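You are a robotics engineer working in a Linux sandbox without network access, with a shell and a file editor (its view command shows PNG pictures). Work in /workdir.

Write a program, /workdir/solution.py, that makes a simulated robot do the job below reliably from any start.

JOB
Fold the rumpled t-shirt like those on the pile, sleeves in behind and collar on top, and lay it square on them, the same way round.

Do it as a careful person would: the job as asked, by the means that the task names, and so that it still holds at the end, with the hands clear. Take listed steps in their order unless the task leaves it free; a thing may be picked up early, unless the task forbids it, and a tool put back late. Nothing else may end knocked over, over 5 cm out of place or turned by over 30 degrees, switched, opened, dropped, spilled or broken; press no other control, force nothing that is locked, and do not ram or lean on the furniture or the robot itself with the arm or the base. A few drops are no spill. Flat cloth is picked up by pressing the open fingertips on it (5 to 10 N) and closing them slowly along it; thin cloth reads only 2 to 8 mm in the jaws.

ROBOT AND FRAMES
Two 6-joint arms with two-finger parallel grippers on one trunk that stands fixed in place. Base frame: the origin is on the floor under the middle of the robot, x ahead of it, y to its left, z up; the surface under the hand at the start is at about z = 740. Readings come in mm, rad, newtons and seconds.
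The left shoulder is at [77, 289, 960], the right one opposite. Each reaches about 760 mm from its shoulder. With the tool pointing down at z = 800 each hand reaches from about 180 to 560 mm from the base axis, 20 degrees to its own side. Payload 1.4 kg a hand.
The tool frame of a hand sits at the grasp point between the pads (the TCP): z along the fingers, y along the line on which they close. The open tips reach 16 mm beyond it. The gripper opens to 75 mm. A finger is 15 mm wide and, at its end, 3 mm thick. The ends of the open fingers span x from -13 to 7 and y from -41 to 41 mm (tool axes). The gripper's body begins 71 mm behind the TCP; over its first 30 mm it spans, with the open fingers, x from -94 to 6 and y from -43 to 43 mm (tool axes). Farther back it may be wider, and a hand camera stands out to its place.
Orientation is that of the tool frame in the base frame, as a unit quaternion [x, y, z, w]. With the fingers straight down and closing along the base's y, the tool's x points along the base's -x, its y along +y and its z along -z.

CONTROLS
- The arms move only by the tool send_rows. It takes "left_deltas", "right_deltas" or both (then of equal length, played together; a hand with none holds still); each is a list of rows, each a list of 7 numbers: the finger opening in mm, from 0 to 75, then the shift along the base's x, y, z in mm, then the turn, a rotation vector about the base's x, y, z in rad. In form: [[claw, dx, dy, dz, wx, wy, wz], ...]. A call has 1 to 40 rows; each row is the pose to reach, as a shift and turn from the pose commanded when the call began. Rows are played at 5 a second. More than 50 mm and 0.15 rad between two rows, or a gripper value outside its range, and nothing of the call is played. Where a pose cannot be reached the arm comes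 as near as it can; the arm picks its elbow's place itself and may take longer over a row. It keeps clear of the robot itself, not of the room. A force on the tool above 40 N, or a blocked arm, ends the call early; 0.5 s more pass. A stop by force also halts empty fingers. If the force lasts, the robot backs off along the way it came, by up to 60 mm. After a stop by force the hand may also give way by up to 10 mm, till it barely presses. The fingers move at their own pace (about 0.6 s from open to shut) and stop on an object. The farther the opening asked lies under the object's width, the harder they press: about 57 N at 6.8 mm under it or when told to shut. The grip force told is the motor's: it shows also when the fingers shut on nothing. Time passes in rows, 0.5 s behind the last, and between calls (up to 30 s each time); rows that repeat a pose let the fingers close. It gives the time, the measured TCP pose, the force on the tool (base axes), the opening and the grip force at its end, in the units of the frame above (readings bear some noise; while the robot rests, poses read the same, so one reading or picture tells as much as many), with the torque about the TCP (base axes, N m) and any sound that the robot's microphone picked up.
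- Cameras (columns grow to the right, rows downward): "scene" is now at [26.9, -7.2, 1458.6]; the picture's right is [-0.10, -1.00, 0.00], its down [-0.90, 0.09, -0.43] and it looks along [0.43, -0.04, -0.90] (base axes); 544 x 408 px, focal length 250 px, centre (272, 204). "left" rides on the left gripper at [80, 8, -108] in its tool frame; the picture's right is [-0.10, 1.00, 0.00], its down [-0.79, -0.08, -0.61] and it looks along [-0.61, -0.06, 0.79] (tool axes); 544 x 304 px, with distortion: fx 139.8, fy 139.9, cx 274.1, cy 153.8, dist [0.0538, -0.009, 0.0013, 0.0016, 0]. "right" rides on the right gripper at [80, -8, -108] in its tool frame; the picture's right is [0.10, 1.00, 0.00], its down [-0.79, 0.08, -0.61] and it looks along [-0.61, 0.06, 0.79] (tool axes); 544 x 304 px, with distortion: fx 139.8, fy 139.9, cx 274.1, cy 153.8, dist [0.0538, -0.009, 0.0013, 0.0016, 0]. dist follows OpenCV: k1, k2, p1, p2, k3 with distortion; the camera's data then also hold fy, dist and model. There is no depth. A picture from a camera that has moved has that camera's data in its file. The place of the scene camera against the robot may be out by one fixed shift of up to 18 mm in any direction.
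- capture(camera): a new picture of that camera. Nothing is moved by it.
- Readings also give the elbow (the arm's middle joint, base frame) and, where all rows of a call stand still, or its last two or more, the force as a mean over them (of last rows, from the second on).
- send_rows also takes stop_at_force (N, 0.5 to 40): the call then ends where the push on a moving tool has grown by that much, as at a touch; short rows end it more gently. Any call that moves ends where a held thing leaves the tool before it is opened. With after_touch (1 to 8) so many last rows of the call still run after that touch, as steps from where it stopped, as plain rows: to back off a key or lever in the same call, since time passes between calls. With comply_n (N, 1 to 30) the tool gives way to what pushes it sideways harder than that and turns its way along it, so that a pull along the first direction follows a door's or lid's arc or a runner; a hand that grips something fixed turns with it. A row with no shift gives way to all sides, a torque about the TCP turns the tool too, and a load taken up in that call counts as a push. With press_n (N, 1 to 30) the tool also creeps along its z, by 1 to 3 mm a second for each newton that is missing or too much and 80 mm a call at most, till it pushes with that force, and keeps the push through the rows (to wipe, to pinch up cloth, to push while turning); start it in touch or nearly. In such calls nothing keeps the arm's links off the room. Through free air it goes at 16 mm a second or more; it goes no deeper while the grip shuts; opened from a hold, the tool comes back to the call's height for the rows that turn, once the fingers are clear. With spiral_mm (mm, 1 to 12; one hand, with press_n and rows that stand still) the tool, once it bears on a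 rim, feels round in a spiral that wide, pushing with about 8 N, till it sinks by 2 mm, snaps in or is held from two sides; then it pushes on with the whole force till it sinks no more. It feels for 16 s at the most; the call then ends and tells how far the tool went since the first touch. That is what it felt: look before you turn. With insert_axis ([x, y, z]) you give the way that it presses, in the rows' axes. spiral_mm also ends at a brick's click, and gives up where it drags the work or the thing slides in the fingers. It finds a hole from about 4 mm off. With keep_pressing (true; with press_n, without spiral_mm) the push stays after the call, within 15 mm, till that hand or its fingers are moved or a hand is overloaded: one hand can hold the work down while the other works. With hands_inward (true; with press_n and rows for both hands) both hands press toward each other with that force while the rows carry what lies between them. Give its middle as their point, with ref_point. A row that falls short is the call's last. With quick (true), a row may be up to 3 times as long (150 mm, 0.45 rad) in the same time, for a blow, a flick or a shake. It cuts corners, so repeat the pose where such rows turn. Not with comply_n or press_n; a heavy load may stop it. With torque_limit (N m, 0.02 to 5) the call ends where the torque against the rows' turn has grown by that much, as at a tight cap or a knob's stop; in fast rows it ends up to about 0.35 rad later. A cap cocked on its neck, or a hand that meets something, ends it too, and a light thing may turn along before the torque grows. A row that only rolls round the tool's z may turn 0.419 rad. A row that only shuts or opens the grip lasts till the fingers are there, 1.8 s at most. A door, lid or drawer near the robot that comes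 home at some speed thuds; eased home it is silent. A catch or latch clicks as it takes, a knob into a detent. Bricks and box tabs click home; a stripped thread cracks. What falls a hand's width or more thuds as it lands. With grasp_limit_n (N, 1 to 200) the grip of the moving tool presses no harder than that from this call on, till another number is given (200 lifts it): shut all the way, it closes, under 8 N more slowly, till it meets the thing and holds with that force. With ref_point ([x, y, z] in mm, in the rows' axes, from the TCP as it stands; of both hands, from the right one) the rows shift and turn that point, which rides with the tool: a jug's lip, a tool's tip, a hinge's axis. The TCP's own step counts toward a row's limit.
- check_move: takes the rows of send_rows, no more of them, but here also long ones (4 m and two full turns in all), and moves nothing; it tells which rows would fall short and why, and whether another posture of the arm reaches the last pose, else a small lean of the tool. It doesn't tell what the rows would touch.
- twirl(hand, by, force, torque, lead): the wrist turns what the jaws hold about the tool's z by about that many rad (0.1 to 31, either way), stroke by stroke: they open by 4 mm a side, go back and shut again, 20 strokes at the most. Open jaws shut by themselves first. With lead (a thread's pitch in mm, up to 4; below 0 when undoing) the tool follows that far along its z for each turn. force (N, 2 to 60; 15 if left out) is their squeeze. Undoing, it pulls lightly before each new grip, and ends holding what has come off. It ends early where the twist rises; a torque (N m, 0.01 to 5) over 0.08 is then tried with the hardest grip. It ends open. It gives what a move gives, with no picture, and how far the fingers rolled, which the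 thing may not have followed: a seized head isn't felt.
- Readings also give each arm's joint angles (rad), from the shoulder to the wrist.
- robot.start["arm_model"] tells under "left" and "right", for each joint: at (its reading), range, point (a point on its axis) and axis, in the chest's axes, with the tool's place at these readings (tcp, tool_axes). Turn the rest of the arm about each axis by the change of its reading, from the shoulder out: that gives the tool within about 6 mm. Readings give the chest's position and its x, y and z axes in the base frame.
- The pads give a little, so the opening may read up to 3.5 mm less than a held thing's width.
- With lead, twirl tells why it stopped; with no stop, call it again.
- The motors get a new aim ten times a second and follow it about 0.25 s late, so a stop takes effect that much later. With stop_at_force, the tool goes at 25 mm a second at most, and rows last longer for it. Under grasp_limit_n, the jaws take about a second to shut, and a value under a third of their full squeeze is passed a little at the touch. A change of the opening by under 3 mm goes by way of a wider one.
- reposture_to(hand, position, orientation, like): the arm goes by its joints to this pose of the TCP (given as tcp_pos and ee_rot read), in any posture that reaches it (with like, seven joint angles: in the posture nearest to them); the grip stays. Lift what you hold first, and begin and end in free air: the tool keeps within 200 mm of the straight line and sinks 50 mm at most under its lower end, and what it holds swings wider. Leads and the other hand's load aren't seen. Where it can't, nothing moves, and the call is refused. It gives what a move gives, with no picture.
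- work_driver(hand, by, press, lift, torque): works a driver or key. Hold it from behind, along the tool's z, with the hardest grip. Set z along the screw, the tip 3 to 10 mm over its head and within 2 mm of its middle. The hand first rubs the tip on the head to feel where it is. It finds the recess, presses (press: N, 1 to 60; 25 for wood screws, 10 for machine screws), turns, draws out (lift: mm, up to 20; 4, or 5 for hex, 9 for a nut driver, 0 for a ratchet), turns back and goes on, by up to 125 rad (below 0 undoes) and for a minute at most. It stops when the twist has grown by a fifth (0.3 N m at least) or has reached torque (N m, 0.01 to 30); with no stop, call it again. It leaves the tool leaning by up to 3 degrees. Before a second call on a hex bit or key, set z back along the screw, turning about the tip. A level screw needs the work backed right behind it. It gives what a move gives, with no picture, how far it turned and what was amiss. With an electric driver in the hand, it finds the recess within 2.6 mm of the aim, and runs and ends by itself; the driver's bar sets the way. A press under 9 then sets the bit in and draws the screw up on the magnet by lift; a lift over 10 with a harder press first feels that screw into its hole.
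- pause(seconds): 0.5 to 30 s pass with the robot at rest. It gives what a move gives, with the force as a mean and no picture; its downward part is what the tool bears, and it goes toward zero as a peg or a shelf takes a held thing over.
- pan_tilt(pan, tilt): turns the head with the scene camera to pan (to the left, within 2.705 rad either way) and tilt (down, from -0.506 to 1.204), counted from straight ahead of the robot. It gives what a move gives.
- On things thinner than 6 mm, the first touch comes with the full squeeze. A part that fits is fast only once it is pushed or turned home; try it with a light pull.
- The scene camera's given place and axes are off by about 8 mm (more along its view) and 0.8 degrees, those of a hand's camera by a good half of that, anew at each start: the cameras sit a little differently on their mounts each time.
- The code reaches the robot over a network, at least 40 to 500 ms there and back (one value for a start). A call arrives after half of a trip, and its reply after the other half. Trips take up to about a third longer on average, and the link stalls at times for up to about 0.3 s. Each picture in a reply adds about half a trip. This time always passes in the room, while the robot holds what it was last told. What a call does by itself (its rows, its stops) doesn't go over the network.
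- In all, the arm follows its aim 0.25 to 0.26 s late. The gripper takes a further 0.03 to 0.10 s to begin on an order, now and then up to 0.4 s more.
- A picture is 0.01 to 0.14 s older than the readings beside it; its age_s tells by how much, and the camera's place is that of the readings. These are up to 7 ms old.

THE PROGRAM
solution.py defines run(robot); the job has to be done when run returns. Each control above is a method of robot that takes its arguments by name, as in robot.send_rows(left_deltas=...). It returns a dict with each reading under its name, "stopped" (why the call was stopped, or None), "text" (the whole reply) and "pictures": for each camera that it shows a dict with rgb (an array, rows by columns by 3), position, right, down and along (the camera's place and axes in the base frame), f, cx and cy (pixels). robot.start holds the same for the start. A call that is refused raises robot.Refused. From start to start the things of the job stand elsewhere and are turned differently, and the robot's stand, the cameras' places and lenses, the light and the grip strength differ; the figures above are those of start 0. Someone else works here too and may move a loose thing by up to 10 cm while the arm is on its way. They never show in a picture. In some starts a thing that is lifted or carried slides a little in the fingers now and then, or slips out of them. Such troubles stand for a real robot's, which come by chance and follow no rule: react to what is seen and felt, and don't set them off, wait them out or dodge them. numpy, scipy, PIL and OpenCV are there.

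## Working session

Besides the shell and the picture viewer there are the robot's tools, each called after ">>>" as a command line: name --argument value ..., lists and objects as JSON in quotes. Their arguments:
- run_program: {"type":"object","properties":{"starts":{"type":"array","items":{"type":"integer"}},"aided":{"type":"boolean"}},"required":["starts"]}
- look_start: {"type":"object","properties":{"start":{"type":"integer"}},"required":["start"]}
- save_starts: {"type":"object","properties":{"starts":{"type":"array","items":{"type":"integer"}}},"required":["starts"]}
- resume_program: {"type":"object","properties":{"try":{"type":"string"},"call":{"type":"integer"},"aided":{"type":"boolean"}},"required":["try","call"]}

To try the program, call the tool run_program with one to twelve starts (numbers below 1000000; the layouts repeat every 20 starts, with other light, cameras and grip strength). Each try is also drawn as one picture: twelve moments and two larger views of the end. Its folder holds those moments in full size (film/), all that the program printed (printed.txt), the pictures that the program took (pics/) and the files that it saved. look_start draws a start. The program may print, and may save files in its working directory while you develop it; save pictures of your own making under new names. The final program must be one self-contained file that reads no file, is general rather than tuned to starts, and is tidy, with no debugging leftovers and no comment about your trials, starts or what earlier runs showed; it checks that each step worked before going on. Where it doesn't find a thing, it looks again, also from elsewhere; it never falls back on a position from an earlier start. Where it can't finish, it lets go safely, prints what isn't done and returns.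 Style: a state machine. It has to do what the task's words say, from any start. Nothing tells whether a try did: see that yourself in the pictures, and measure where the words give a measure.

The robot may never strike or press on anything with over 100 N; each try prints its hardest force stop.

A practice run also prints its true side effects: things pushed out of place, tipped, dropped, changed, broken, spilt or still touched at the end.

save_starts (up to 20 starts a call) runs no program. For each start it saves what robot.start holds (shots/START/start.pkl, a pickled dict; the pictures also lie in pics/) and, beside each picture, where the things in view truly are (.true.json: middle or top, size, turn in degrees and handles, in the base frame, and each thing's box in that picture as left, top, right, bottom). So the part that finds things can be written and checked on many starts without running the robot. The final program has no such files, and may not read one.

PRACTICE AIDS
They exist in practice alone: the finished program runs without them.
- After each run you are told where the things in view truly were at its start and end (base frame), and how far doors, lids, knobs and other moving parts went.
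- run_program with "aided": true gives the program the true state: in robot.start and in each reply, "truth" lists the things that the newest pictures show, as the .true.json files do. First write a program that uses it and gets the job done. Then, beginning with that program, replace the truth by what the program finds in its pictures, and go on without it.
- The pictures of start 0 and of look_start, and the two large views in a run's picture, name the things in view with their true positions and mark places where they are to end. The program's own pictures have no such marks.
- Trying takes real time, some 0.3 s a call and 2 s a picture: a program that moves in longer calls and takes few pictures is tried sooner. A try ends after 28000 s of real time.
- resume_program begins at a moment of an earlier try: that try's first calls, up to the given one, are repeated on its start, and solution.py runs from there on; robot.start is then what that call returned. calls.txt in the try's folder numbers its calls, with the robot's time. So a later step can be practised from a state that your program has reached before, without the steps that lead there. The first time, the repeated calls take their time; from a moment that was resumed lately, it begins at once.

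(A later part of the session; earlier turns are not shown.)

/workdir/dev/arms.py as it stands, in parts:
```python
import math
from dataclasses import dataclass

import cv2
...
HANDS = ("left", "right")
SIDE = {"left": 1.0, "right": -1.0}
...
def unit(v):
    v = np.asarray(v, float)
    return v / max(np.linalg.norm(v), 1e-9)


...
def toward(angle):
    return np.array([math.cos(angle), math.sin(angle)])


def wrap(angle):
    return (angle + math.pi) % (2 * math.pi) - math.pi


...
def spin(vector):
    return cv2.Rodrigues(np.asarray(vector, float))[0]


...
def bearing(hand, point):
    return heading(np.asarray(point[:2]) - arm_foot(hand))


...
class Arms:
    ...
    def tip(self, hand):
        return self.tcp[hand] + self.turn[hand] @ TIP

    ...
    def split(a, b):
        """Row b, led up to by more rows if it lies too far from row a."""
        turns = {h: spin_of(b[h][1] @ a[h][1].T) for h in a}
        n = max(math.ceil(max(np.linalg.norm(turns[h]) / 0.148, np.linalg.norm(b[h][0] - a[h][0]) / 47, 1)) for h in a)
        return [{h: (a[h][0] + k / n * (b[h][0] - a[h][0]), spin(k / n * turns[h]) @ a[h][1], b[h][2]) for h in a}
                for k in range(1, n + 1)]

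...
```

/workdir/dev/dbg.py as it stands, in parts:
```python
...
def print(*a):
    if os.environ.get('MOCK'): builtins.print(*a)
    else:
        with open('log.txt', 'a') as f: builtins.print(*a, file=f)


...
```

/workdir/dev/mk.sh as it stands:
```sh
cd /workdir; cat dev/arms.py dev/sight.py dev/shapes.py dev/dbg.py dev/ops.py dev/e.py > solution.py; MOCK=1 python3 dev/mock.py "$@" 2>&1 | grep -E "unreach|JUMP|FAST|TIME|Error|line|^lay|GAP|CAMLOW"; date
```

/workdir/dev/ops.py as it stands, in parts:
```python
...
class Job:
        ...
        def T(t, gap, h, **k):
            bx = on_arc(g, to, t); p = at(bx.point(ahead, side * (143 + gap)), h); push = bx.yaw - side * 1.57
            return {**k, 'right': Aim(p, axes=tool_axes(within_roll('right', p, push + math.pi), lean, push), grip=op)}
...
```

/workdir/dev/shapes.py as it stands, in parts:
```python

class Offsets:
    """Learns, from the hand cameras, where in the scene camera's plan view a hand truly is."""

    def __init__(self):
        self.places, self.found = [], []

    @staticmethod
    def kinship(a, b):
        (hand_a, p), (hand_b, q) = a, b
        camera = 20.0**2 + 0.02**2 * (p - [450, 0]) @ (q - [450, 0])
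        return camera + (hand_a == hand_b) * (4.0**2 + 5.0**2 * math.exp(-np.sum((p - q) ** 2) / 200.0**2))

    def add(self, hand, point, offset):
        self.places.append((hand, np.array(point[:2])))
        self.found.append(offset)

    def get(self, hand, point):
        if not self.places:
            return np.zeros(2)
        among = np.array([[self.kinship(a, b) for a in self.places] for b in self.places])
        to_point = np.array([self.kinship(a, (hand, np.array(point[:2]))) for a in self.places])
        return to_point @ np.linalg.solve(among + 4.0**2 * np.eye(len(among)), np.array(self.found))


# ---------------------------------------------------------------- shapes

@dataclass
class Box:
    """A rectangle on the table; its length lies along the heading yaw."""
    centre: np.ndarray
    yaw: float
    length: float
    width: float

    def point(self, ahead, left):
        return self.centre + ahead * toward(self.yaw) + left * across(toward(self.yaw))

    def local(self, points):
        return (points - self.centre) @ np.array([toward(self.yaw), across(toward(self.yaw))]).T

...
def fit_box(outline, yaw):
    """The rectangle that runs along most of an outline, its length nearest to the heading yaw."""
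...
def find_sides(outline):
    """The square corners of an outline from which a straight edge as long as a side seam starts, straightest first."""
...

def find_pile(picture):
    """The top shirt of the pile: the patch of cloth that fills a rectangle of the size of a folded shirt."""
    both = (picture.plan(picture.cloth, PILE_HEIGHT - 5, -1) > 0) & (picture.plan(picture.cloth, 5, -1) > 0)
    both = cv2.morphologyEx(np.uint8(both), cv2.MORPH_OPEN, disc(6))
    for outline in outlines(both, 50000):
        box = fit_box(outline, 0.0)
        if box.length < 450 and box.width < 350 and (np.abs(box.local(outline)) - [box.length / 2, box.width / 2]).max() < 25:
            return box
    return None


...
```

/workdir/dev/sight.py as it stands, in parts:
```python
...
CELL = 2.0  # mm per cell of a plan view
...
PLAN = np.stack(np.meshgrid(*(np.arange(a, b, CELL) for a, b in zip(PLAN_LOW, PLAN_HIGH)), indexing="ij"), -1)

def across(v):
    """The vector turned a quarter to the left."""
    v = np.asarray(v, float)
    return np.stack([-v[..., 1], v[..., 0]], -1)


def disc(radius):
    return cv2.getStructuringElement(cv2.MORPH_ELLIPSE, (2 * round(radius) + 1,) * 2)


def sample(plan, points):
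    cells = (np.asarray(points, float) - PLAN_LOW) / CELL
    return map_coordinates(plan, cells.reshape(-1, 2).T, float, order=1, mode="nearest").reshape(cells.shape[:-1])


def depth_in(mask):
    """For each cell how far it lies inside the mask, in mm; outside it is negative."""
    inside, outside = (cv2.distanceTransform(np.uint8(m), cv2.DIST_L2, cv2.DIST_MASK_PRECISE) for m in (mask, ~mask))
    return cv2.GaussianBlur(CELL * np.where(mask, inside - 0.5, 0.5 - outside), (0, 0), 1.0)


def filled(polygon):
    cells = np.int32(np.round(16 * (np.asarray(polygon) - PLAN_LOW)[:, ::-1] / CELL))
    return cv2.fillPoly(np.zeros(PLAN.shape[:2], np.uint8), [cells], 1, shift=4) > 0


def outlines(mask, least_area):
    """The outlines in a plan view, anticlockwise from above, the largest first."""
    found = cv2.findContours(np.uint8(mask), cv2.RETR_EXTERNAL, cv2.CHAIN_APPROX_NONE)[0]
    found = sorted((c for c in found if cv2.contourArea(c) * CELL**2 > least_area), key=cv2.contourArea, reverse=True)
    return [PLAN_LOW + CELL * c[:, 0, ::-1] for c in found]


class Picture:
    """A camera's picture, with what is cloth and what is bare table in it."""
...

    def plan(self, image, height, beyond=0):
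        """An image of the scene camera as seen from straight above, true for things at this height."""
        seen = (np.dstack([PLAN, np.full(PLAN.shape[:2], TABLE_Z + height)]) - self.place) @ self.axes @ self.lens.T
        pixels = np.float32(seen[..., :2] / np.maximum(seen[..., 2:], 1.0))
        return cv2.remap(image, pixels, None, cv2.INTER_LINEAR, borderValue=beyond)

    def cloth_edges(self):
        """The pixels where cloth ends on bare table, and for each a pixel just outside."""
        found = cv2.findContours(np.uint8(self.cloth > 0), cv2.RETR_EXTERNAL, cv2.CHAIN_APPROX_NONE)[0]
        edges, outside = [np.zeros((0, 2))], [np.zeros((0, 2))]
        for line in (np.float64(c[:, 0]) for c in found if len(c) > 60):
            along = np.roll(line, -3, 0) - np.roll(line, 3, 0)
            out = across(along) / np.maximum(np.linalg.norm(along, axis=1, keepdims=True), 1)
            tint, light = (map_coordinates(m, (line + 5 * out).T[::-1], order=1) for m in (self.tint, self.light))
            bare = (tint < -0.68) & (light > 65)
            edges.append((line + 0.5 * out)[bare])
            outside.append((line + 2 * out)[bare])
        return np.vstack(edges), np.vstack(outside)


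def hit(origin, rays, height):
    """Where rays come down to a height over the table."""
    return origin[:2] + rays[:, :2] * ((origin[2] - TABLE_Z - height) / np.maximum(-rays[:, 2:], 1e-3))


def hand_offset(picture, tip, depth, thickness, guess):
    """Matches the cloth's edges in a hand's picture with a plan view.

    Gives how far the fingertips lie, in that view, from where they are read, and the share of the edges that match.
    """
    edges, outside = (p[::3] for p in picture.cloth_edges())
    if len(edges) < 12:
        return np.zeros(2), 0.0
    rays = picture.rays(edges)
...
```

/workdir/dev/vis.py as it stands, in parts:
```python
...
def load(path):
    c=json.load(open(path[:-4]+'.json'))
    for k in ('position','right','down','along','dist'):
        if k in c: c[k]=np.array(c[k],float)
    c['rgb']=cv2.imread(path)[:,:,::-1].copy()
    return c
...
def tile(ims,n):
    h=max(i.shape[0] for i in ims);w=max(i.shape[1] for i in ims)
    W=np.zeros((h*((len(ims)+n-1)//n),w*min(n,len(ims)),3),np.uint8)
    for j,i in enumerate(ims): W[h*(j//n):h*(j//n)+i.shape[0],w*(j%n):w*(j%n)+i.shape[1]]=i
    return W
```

View /workdir/view/a.png

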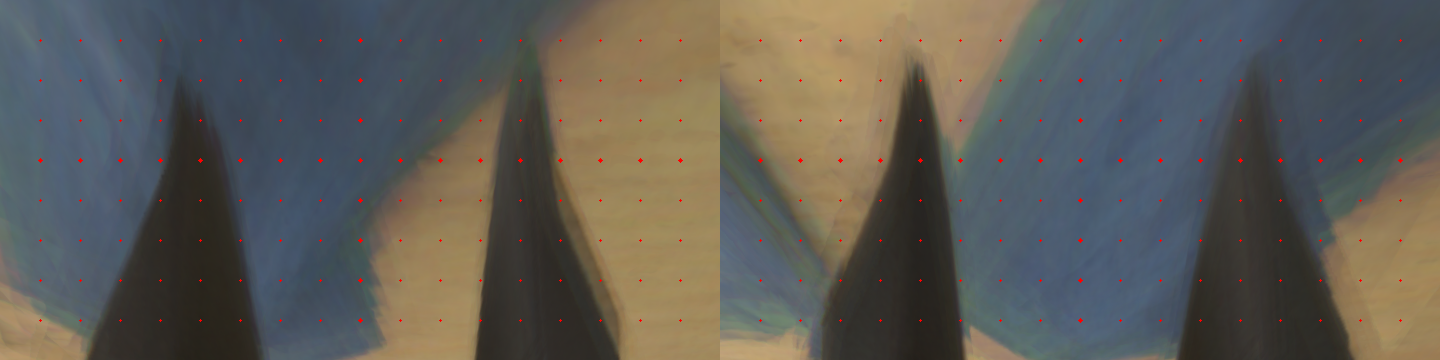

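```bash
cd /workdir && cp dev/sight.py dev/sight017.py && cp dev/shapes.py dev/shapes017.py && cp dev/ops.py dev/ops017.py && cp dev/e.py dev/e017.py && python3 - <<'E'
s=open('dev/sight.py').read()
s=s.replace('''    def plan(self, image, height, beyond=0):''','''    def pixels(self, points):
        seen = np.float64((points - self.place) @ self.axes).reshape(-1, 3)
        found = cv2.projectPoints(seen, np.zeros(3), np.zeros(3), self.lens, self.distortion)[0]
        return found.reshape(*np.shape(points)[:-1], 2)

    def plan(self, image, height, beyond=0):''')
s=s.replace('''    def cloth_edges(self):''','''    def cloth_at(self, height):
        return self.plan(self.cloth, height, -1) > 0

    def cloth_edges(self):''')
i=s.index('def hand_offset')
s=s[:i]+'''def mount_error(picture, hand, tcp, axes):
    """How far a hand's camera sits from its given place, in tool axes, told from the outline of the open fingers."""
    edge, outward = [], []
    for corners in FINGER_OUTLINES:
        for a, b in zip(corners, corners[1:]):
            edge += [a + t * (b - a) for t in np.linspace(0.1, 0.9, 4)]
            outward += [unit(across(b - a))] * 4
    edge, outward = (np.insert(np.array(p) * [SIDE[hand], 1], 0, 0, axis=1) @ axes.T for p in (edge, outward))
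    bright = np.log(cv2.GaussianBlur(np.float32(picture.rgb), (0, 0), 0.7).max(axis=2) + 8)

    def contrast(shifts):
        points = tcp + edge - (shifts @ axes.T)[:, None]
        outer, inner = (map_coordinates(bright, picture.pixels(points + way * outward).T[::-1], order=1) for way in (1, -1))
        return np.tanh(3 * (outer - inner)).mean(axis=0)

    best = np.zeros(3)
    for steps in (np.arange(-12, 13, 2.0), np.arange(-2, 2.1, 0.5)):
        shifts = best + np.array(list(product(steps, repeat=3)))
        best = shifts[np.argmax(contrast(shifts))]
    return best if contrast(best[None])[0] > 0.3 else np.zeros(3)


def hand_offset(picture, tip, depth, guess, heights=(4.0, 4.0)):
    """Matches the cloth's edges in a hand's picture with a plan view; heights are of the near and the far edges.

    Gives how far the fingertips lie, in that view, from where they are read, the inverse covariance of that,
    and the share of the edges that match.
    """
    nothing = guess, np.zeros((2, 2)), 0.0
    edges, outside = (p[::3] for p in picture.cloth_edges())
    if len(edges) < 12:
        return nothing
    rays = picture.rays(edges)
    out = hit(picture.place, picture.rays(outside), 0) - hit(picture.place, rays, 0)
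    slope = np.sum(out * rays[:, :2], axis=1) / np.maximum(np.linalg.norm(out, axis=1), 1e-6) / -rays[:, 2]
    height = np.where(slope < 0, *heights)[:, None]
    points = hit(picture.place, rays, height)
    away = np.linalg.norm(points - tip[:2], axis=1)
    near = (away < 230) & (sample(depth, points + guess) > -55)
    if near.sum() < 12:
        return nothing
    rays, height, doubt = rays[near], height[near], (2.5 + away / 50 + np.maximum(10 * slope, -3 * slope))[near]

    def misses(p):
        turn = spin(p[3:])
        return sample(depth, hit(tip + p[:3] + turn @ (picture.place - tip), rays @ turn.T, height)) / doubt

    def costs(p):
        miss = misses(p)
        return np.concatenate([0.6 * miss / (1 + (miss / 2) ** 2) ** 0.25, (p - first) / [14, 14, 3, 0.04, 0.04, 0.04]])

    first = np.concatenate([guess, np.zeros(4)])
    fit = least_squares(costs, first, x_scale=[5, 5, 5, 0.03, 0.03, 0.03], max_nfev=25)
    sureness = np.linalg.inv(np.linalg.inv(fit.jac.T @ fit.jac)[:2, :2]) - np.eye(2) / 14.5**2
    return fit.x[:2], sureness, float(np.mean(np.abs(misses(fit.x)) < 1.5))
'''
s=s.replace('''

def across(v):''','''
# The open fingers as the left hand's camera sees them against the tool's y-z plane
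FINGER_OUTLINES = np.array([[[-64, -40], [-54, -18], [-48, 0], [-45.5, 24], [-42.5, 24], [-35, 0], [-27, -40]],
                            [[30, -40], [34, 0], [40, 25], [44.5, 25], [48, 0], [52, -20], [62, -40]]])


def across(v):''',1)
open('dev/sight.py','w').write(s)
s=open('dev/arms.py').read().replace('from dataclasses import dataclass\n','from dataclasses import dataclass, replace\nfrom itertools import product\n');open('dev/arms.py','w').write(s)
E
cat > dev/t_fing.py <<'E'
import sys,re,pickle,time;sys.path.insert(0,'/workdir/dev')
from vis import *
exec(''.join(open(f'/workdir/dev/{n}.py').read() for n in ('arms','sight','shapes')))
ims=[];E=[]
for k in range(20):
  for h in HANDS:
    s=pickle.load(open(f'shots/{k}/start.pkl','rb'));c=load(f'shots/{k}/pics/000_{h}.png');A=Rotation.from_quat(s[h+'_ee_rot']).as_matrix();p=Picture(c);t=time.time()
    e=mount_error(p,h,np.array(s[h+'_tcp_pos']),A);E.append(e);t=time.time()-t
    im=cv2.resize(c['rgb'][120:180,215:335,::-1],None,fx=1.6,fy=1.6);p.place+=A@e
    for y in(-39,39): cv2.circle(im,tuple(np.int32((p.pixels(s[h+'_tcp_pos']+A@[7,y,16])+.5-[215,120])*1.6)),1,(0,0,255),-1)
    ims.append(im)
E=np.array(E);print(t,E.mean(0),E.std(0),E[18:20],(E==0).all(1).sum())
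cv2.imwrite('view/a.png',tile(ims,8))
E
python3 dev/t_fing.py
```

```text
0.1009523868560791 [-0.125   0.1625 -0.8375] [4.22455619 2.51840103 4.57901122] [[-5.   1.5  2. ]
 [-3.5 -2.5 -1.5]] 0
```

View /workdir/view/a.png

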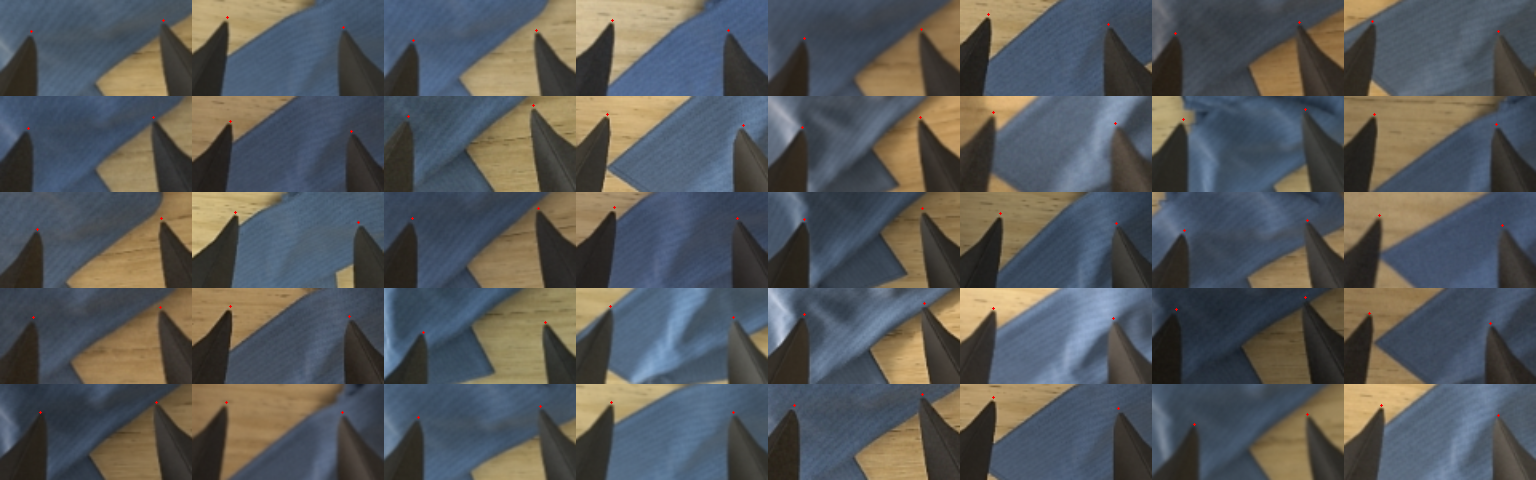

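```bash
cd /workdir && ls runs/017_start9/film | paste -s; python3 -c "
import cv2,glob,numpy as np
F=sorted(glob.glob('runs/017_start9/film/*.png'))
cv2.imwrite('view/a.png',np.hstack([cv2.resize(cv2.imread(f)[130:290,220:420],None,fx=2.4,fy=2.4,interpolation=2) for f in F[1:4]]))"; head -12 runs/017_start9/calls.txt | paste -s
```

```text
00_0s.png	01_5s.png	02_11s.png	03_17s.png	04_23s.png	05_23s.png	06_35s.png	07_40s.png	08_49s.png	09_49s.png	10_55s.png	11_56s.png
1 1.2 s pan_tilt	2 4.5 s send_rows	3 4.6 s capture	4 5.5 s send_rows	5 5.6 s capture	6 9.3 s send_rows	7 9.4 s capture	8 9.6 s capture	9 11.3 s send_rows	10 17.1 s send_rows	11 18.3 s send_rows	12 23.1 s send_rows
```

View /workdir/view/a.png

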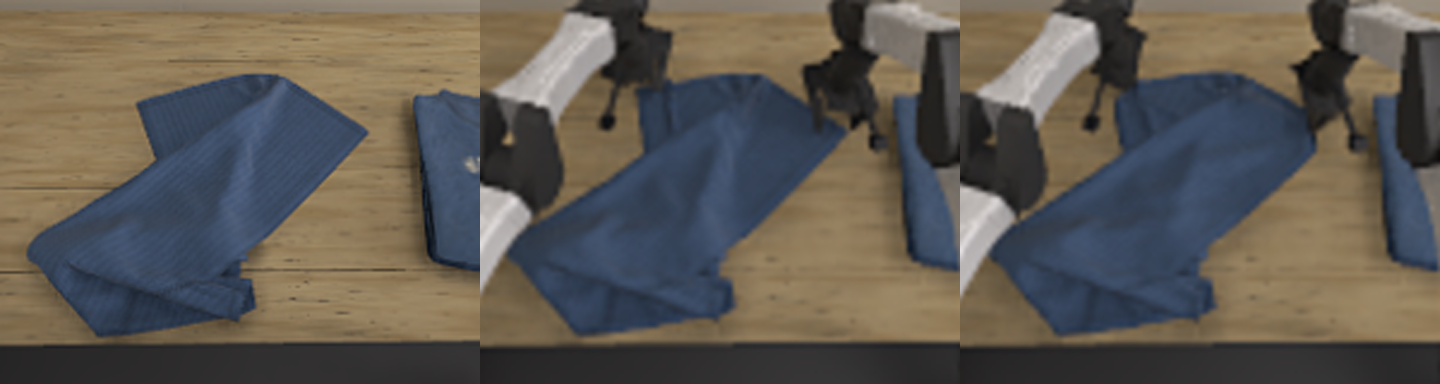

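```bash
cd /workdir && python3 - <<'E'
s=open('dev/shapes.py').read()
i=s.index('# ---------------------------------------------------------------- shapes')
s='''

class Offsets:
    """Learns, from the hand cameras, how far a hand lies in the scene camera's plan view from where it is read."""

    SPREAD = np.array([20, 20] + [0.015] * 4 + [4, 4, 5, 5] * 2)  # the camera's shift and skew, each arm's own errors

    def __init__(self):
        self.sightings, self.errors = [], np.zeros(len(self.SPREAD))

    def effects(self, hand, point):
        out = toward(bearing(hand, point))
        arm = np.column_stack([np.eye(2), out, across(out)])
        skew = np.kron(np.eye(2), np.asarray(point[:2]) - [450, 0])
        return np.hstack([np.eye(2), skew, *(arm * (h == hand) for h in HANDS)]) * self.SPREAD

    def add(self, hand, point, offset, sureness):
        weight = np.linalg.inv(np.linalg.inv(sureness) + 5.0**2 * np.eye(2))
        self.sightings.append((self.effects(hand, point), offset, weight))
        for _ in range(20):
            normal, pull = np.eye(len(self.errors)), np.zeros(len(self.errors))
            for effects, seen, weight in self.sightings:
                miss = seen - effects @ self.errors
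                trusted = weight / (1 + miss @ weight @ miss / 4)
                normal += effects.T @ trusted @ effects
                pull += effects.T @ trusted @ seen
            self.errors = np.linalg.solve(normal, pull)

    def get(self, hand, point):
        return self.effects(hand, point) @ self.errors


'''+s[i:]
s+='''

def find_print(picture, height, within):
    """The middle of the orange block printed on the chest, if it shows inside the given plan mask."""
    cloth = picture.cloth_at(height)
    whole = np.any([np.zeros_like(cloth)] + [filled(o) for o in outlines(cloth, 15000)], axis=0)
    orange = np.clip(-picture.plan(picture.tint, height) - 0.45, 0, 0.25) * (within & (depth_in(whole) > 6))
    peak = cv2.GaussianBlur(orange, (0, 0), 20 / CELL)
    near = orange * (np.linalg.norm(PLAN - PLAN.reshape(-1, 2)[peak.argmax()], axis=2) < 50)
    if near.sum() / 0.25 * CELL**2 < 800:
        return None
    find_print.area = near.sum() / 0.25 * CELL**2
    return np.average(PLAN.reshape(-1, 2), axis=0, weights=near.ravel())


def print_yaw(picture, height, middle, about):
    """The heading from the print to the collar: across it, the print's lines blur least."""
    ink = np.clip(-picture.plan(picture.tint, height) - 0.1, 0, 0.3)
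    ahead, left = np.mgrid[-55:75:CELL, -70:70:CELL]
    yaws = about + np.linspace(-0.3, 0.3, 61)
    profiles = [sample(ink, Box(middle, yaw, 0, 0).point(ahead[..., None], left[..., None])).sum(axis=1) for yaw in yaws]
    return float(yaws[np.argmax([np.sum(np.diff(p) ** 2) for p in profiles])])
'''
open('dev/shapes.py','w').write(s)
E
cat > dev/t_pr.py <<'E'
import sys,re;sys.path.insert(0,'/workdir/dev')
from vis import *
exec(''.join(open(f'/workdir/dev/{n}.py').read() for n in ('arms','sight','shapes')))
np.set_printoptions(precision=0,suppress=True)
for k in (0,1,3,6,7,11,14,16,17):
  d=f'runs/017_start{k}';S=sorted(glob.glob(d+'/pics/*scene.png'));L=open(d+'/log.txt').read()
  T=[eval(x) for x in re.findall(r'truth (\[\[.*?\]\])',L)];N=[eval(x) for x in re.findall(r'neck (\[.*?\])',L)];PL=[eval(x) for x in re.findall(r'PILE (.*)',L)]
  p=Picture(load(S[1]));c=find_sides(outlines(p.cloth_at(4),15000)[0])[0].corner;err=c-T[0][1][:2]
  out=[k,'err',err]
  for i,j in((1,0),(7,1)):
    p=Picture(load(S[i]));b=find_pile(p);t=PL[j][0];tb=Box(np.array(t[0][:2])+err,math.radians(t[1]+90),0,0)
    if b is None: out+=['none'];continue
    pr=find_print(p,39,filled(b.corners()))
    out+=['|',tb.local(b.centre),round(math.degrees(b.yaw-tb.yaw),1),int(b.length),int(b.width),'pr',b.local(pr)]
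  p=Picture(load(S[6]));m=filled(outlines(p.cloth_at(4),15000)[0]);pr=find_print(p,6,m);th=float(re.search(r'halved \[.*?\] (\S+)',L)[1]);y=print_yaw(p,6,pr,th)
  out+=['| halved',int(find_print.area),round(math.degrees(y-th),1),Box(pr,y,0,0).local(np.array(N[5][:2])+err)]
  if k in(0,6,11,16,17):
    p=Picture(load(S[-2]));pr=find_print(p,57,filled(b.corners()));y=print_yaw(p,57,pr,b.yaw);out+=['| packet',int(find_print.area),tb.local(pr),round(math.degrees(y-tb.yaw),1)]
  print(*out)
E
python3 dev/t_pr.py | sed -E 's/\. / /g; s/ +/ /g'
```

```text
0 err [ 4 -15.] | [-13 -12.] -0.9 343 277 pr [-33 9.] | [-13 -6.] 89.9 279 343 pr [ 2 36.] | halved 2113 0.0 [209 -0.] | packet 1843 [-76 -10.] 107.1
1 err [ 6 -15.] | [-17 -17.] -0.7 350 279 pr [-33 8.] | [-13 -9.] 89.2 283 347 pr [ 1 35.] | halved 2230 2.3 [186 11.]
3 err [ 1 -3.] | [-19 -10.] -1.6 345 272 pr [-32 7.] | [-13 -7.] 89.3 282 340 pr [ 2 33.] | halved 1361 2.3 [190 -8.]
6 err [15 5.] | [-14 -6.] -1.5 338 267 pr [-31 8.] | [-14 -6.] 89.8 277 333 pr [ 1 34.] | halved 2116 9.2 [202 1.] | packet 970 [-85 12.] 107.0
7 err [21 0.] | [-15 -9.] -0.6 341 271 pr [-32 6.] | [-13 -6.] 90.4 281 337 pr [ 1 34.] | halved 2122 3.4 [200 10.]
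11 err [3 3.] | [-18 -9.] -2.0 343 272 pr [-32 8.] | [-14 -5.] 89.0 281 339 pr [ 1 34.] | halved 2300 2.3 [168 -9.] | packet 1095 [-42 0.] 74.7
14 err [ 8 -9.] | [-18 -6.] -1.6 339 268 pr [-31 8.] | [-15 -5.] 88.6 278 333 pr [ 1 34.] | halved 1971 2.9 [208 -3.]
16 err [ 13 -18.] | [-20 -15.] -1.0 346 277 pr [-32 8.] | [-13 -10.] 89.3 284 343 pr [ 2 35.] | halved 2376 5.2 [200 -6.] | packet 1956 [-36 -23.] 99.6
17 err [ 4 -8.] | [-14 -3.] -2.1 339 268 pr [-32 8.] | [-16 -5.] 89.7 276 335 pr [ 1 34.] | halved 1787 2.9 [196 -3.] | packet 1162 [-74 -1.] 104.0
```

```bash
cd /workdir && python3 - <<'E'
s=open('dev/shapes.py').read()
i=s.index('def find_pile');j=s.index('def print_yaw')
s=s[:i]+'''def find_print(picture, height, within):
    """The middle of the orange block printed on the chest, if it shows inside this outline."""
    ink = np.clip(-picture.plan(picture.tint, height), 0, 1) * (depth_in(filled(within)) > 8)
    blurred = cv2.GaussianBlur(np.float32(ink), (0, 0), 15 / CELL)
    if blurred.max() < 0.27:
        return None
    near = np.linalg.norm(PLAN - PLAN.reshape(-1, 2)[blurred.argmax()], axis=2) < 50
    block = np.clip(ink - 0.8 * blurred.max(), 0, 0.4 * blurred.max()) * near
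    find_print.peak = blurred.max()
    return np.average(PLAN.reshape(-1, 2), axis=0, weights=block.ravel())


def footprint(picture, height):
    """The plan view of what stands this high, free of what its height adds in a slanting view."""
    both = picture.cloth_at(height - 5) & picture.cloth_at(5)
    return cv2.morphologyEx(np.uint8(both), cv2.MORPH_OPEN, disc(6)) > 0


def find_pile(picture):
    """The top shirt of the pile, heading toward its collar."""
    for outline in outlines(footprint(picture, PILE_HEIGHT), 50000):
        box = max((fit_box(outline, yaw) for yaw in (0, math.pi / 2)), key=lambda b: b.length)
        beyond = (np.abs(box.local(outline)) - [box.length / 2, box.width / 2]).max()
        if abs(box.length - 342) > 30 or abs(box.width - 275) > 30 or beyond > 30:
            continue
        middle = find_print(picture, PILE_HEIGHT, box.corners(-30))
        if middle is not None:
            yaw = wrap(box.yaw + math.pi * (box.local(middle)[0] > 0))
            find_pile.box = box
            return Box(middle + 48 * toward(yaw), yaw, 372, 286)
    return None


PILE_HEIGHT = 39.0


'''+s[j:]
open('dev/shapes.py','w').write(s)
E
cat > dev/t_pr.py <<'E'
import sys,re;sys.path.insert(0,'/workdir/dev')
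from vis import *
from numpy import array
exec(''.join(open(f'/workdir/dev/{n}.py').read() for n in ('arms','sight','shapes')))
np.set_printoptions(precision=0,suppress=True)
for k in (0,1,3,6,7,11,14,16,17):
  d=f'runs/017_start{k}';S=sorted(glob.glob(d+'/pics/*scene.png'));L=open(d+'/log.txt').read()
  T=[eval(x) for x in re.findall(r'truth (\[\[.*?\]\])',L)];N=[eval(x) for x in re.findall(r'neck (\[.*?\])',L)];PL=[eval(x) for x in re.findall(r'PILE (.*)',L)]
  p=Picture(load(S[1]));c=find_sides(outlines(p.cloth_at(4),15000)[0])[0].corner;err=c-T[0][1][:2]
  out=[k]
  for i,j in((1,0),(7,1),(8 if len(PL)>2 else 7,2 if len(PL)>2 else 1)):
    p=Picture(load(S[i]));b=find_pile(p);t=PL[j][0];tb=Box(np.array(t[0][:2])+err,math.radians(t[1]+90),0,0)
    if j!=1: out+=['|',tb.local(b.centre),round(math.degrees(b.yaw-tb.yaw),1),round(float(find_print.peak),2)]
  p=Picture(load(S[4]));o=outlines(p.cloth_at(4),15000)[0];pr=find_print(p,6,o);sp=eval(re.search(r'VAR \(.*?\) (.*)',L)[1]);l=unit(sp['left']-sp['right']);out+=['| spread',int((pr-sp['left'])@-across(l))]
  p=Picture(load(S[6]));o=outlines(p.cloth_at(4),15000)[0];pr=find_print(p,6,o);g=re.search(r'halved \[(.*?)\] (\S+)',L);th=float(g[2]);m=np.array(g[1].split(),float);y=print_yaw(p,6,pr,th);B=Box(m,th,0,0)
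  out+=['| halved',B.local(pr),'hem',B.local(np.array(T[5])[:2,:2]+err).ravel(),'neck',B.local(np.array(N[5][:2])+err)]
  if k in(0,6,11,16,17):
    p=Picture(load(S[-2]));pr=find_print(p,57,b.corners(-20));y=print_yaw(p,57,pr,b.yaw);out+=['| packet',b.local(pr),round(math.degrees(y-b.yaw),1)]
  print(*out)
E
python3 dev/t_pr.py | sed -E 's/\. / /g; s/ +/ /g'
```

```text
Traceback (most recent call last):
  File "/workdir/dev/t_pr.py", line 14, in <module>
    p=Picture(load(S[4]));o=outlines(p.cloth_at(4),15000)[0];pr=find_print(p,6,o);sp=eval(re.search(r'VAR \(.*?\) (.*)',L)[1]);l=unit(sp['left']-sp['right']);out+=['| spread',int((pr-sp['left'])@-across(l))]
                                                                                                                                                                                    ~~^~~~~~~~~~~
TypeError: unsupported operand type(s) for -: 'NoneType' and 'float'
```

```bash
cd /workdir && sed -i "s/o=outlines(p.cloth_at(4),15000)\[0\];pr=find_print(p,6,o);sp/o=outlines(cv2.morphologyEx(np.uint8(filled(outlines(p.cloth_at(4),15000)[0])),cv2.MORPH_CLOSE,disc(60)),15000)[0];pr=find_print(p,6,o);sp/" dev/t_pr.py && python3 dev/t_pr.py | sed -E 's/\. / /g; s/ +/ /g'
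```

```text
0 | [ 3 -3.] -0.9 0.63 | [-1 -4.] -0.2 0.64 | spread 147 | halved [147 -0.] hem [ 266 192 294 -225.] neck [356 -0.] | packet [-69 -9.] 6.3
1 | [-2 -9.] -0.7 0.65 | [-1 -8.] -0.2 0.67 | spread 164 | halved [176 1.] hem [ 299 175 268 -238.] neck [361 20.]
3 | [-2 -3.] -1.6 0.68 | [ 1 -5.] -0.6 0.7 | spread 158 | halved [143 7.] hem [ 288 205 308 -233.] neck [333 6.]
6 | [3 1.] -1.5 0.62 | [ 0 -4.] -0.4 0.65 | spread 136 | halved [127 0.] hem [ 282 172 271 -247.] neck [326 33.] | packet [145 -6.] 0.6
7 | [ 1 -3.] -0.6 0.65 | spread 160 | halved [161 1.] hem [ 284 202 287 -211.] neck [360 24.]
11 | [-2 -2.] -2.0 0.64 | [ 1 -4.] -1.7 0.66 | spread 165 | halved [170 -5.] hem [ 277 180 265 -233.] neck [339 -7.] | packet [-29 0.] 10.9
14 | [-1 2.] -1.6 0.61 | [-1 -4.] -1.9 0.63 | spread 156 | halved [164 1.] hem [ 263 190 290 -231.] neck [371 9.]
16 | [-4 -7.] -1.0 0.66 | [ 1 -8.] -1.2 0.66 | spread 160 | halved [165 3.] hem [ 289 198 269 -247.] neck [365 15.] | packet [-29 -17.] 2.3
17 | [2 4.] -2.1 0.63 | [-2 -3.] 0.0 0.61 | spread 146 | halved [137 2.] hem [ 284 199 287 -228.] neck [333 8.] | packet [-55 -1.] 3.4
```

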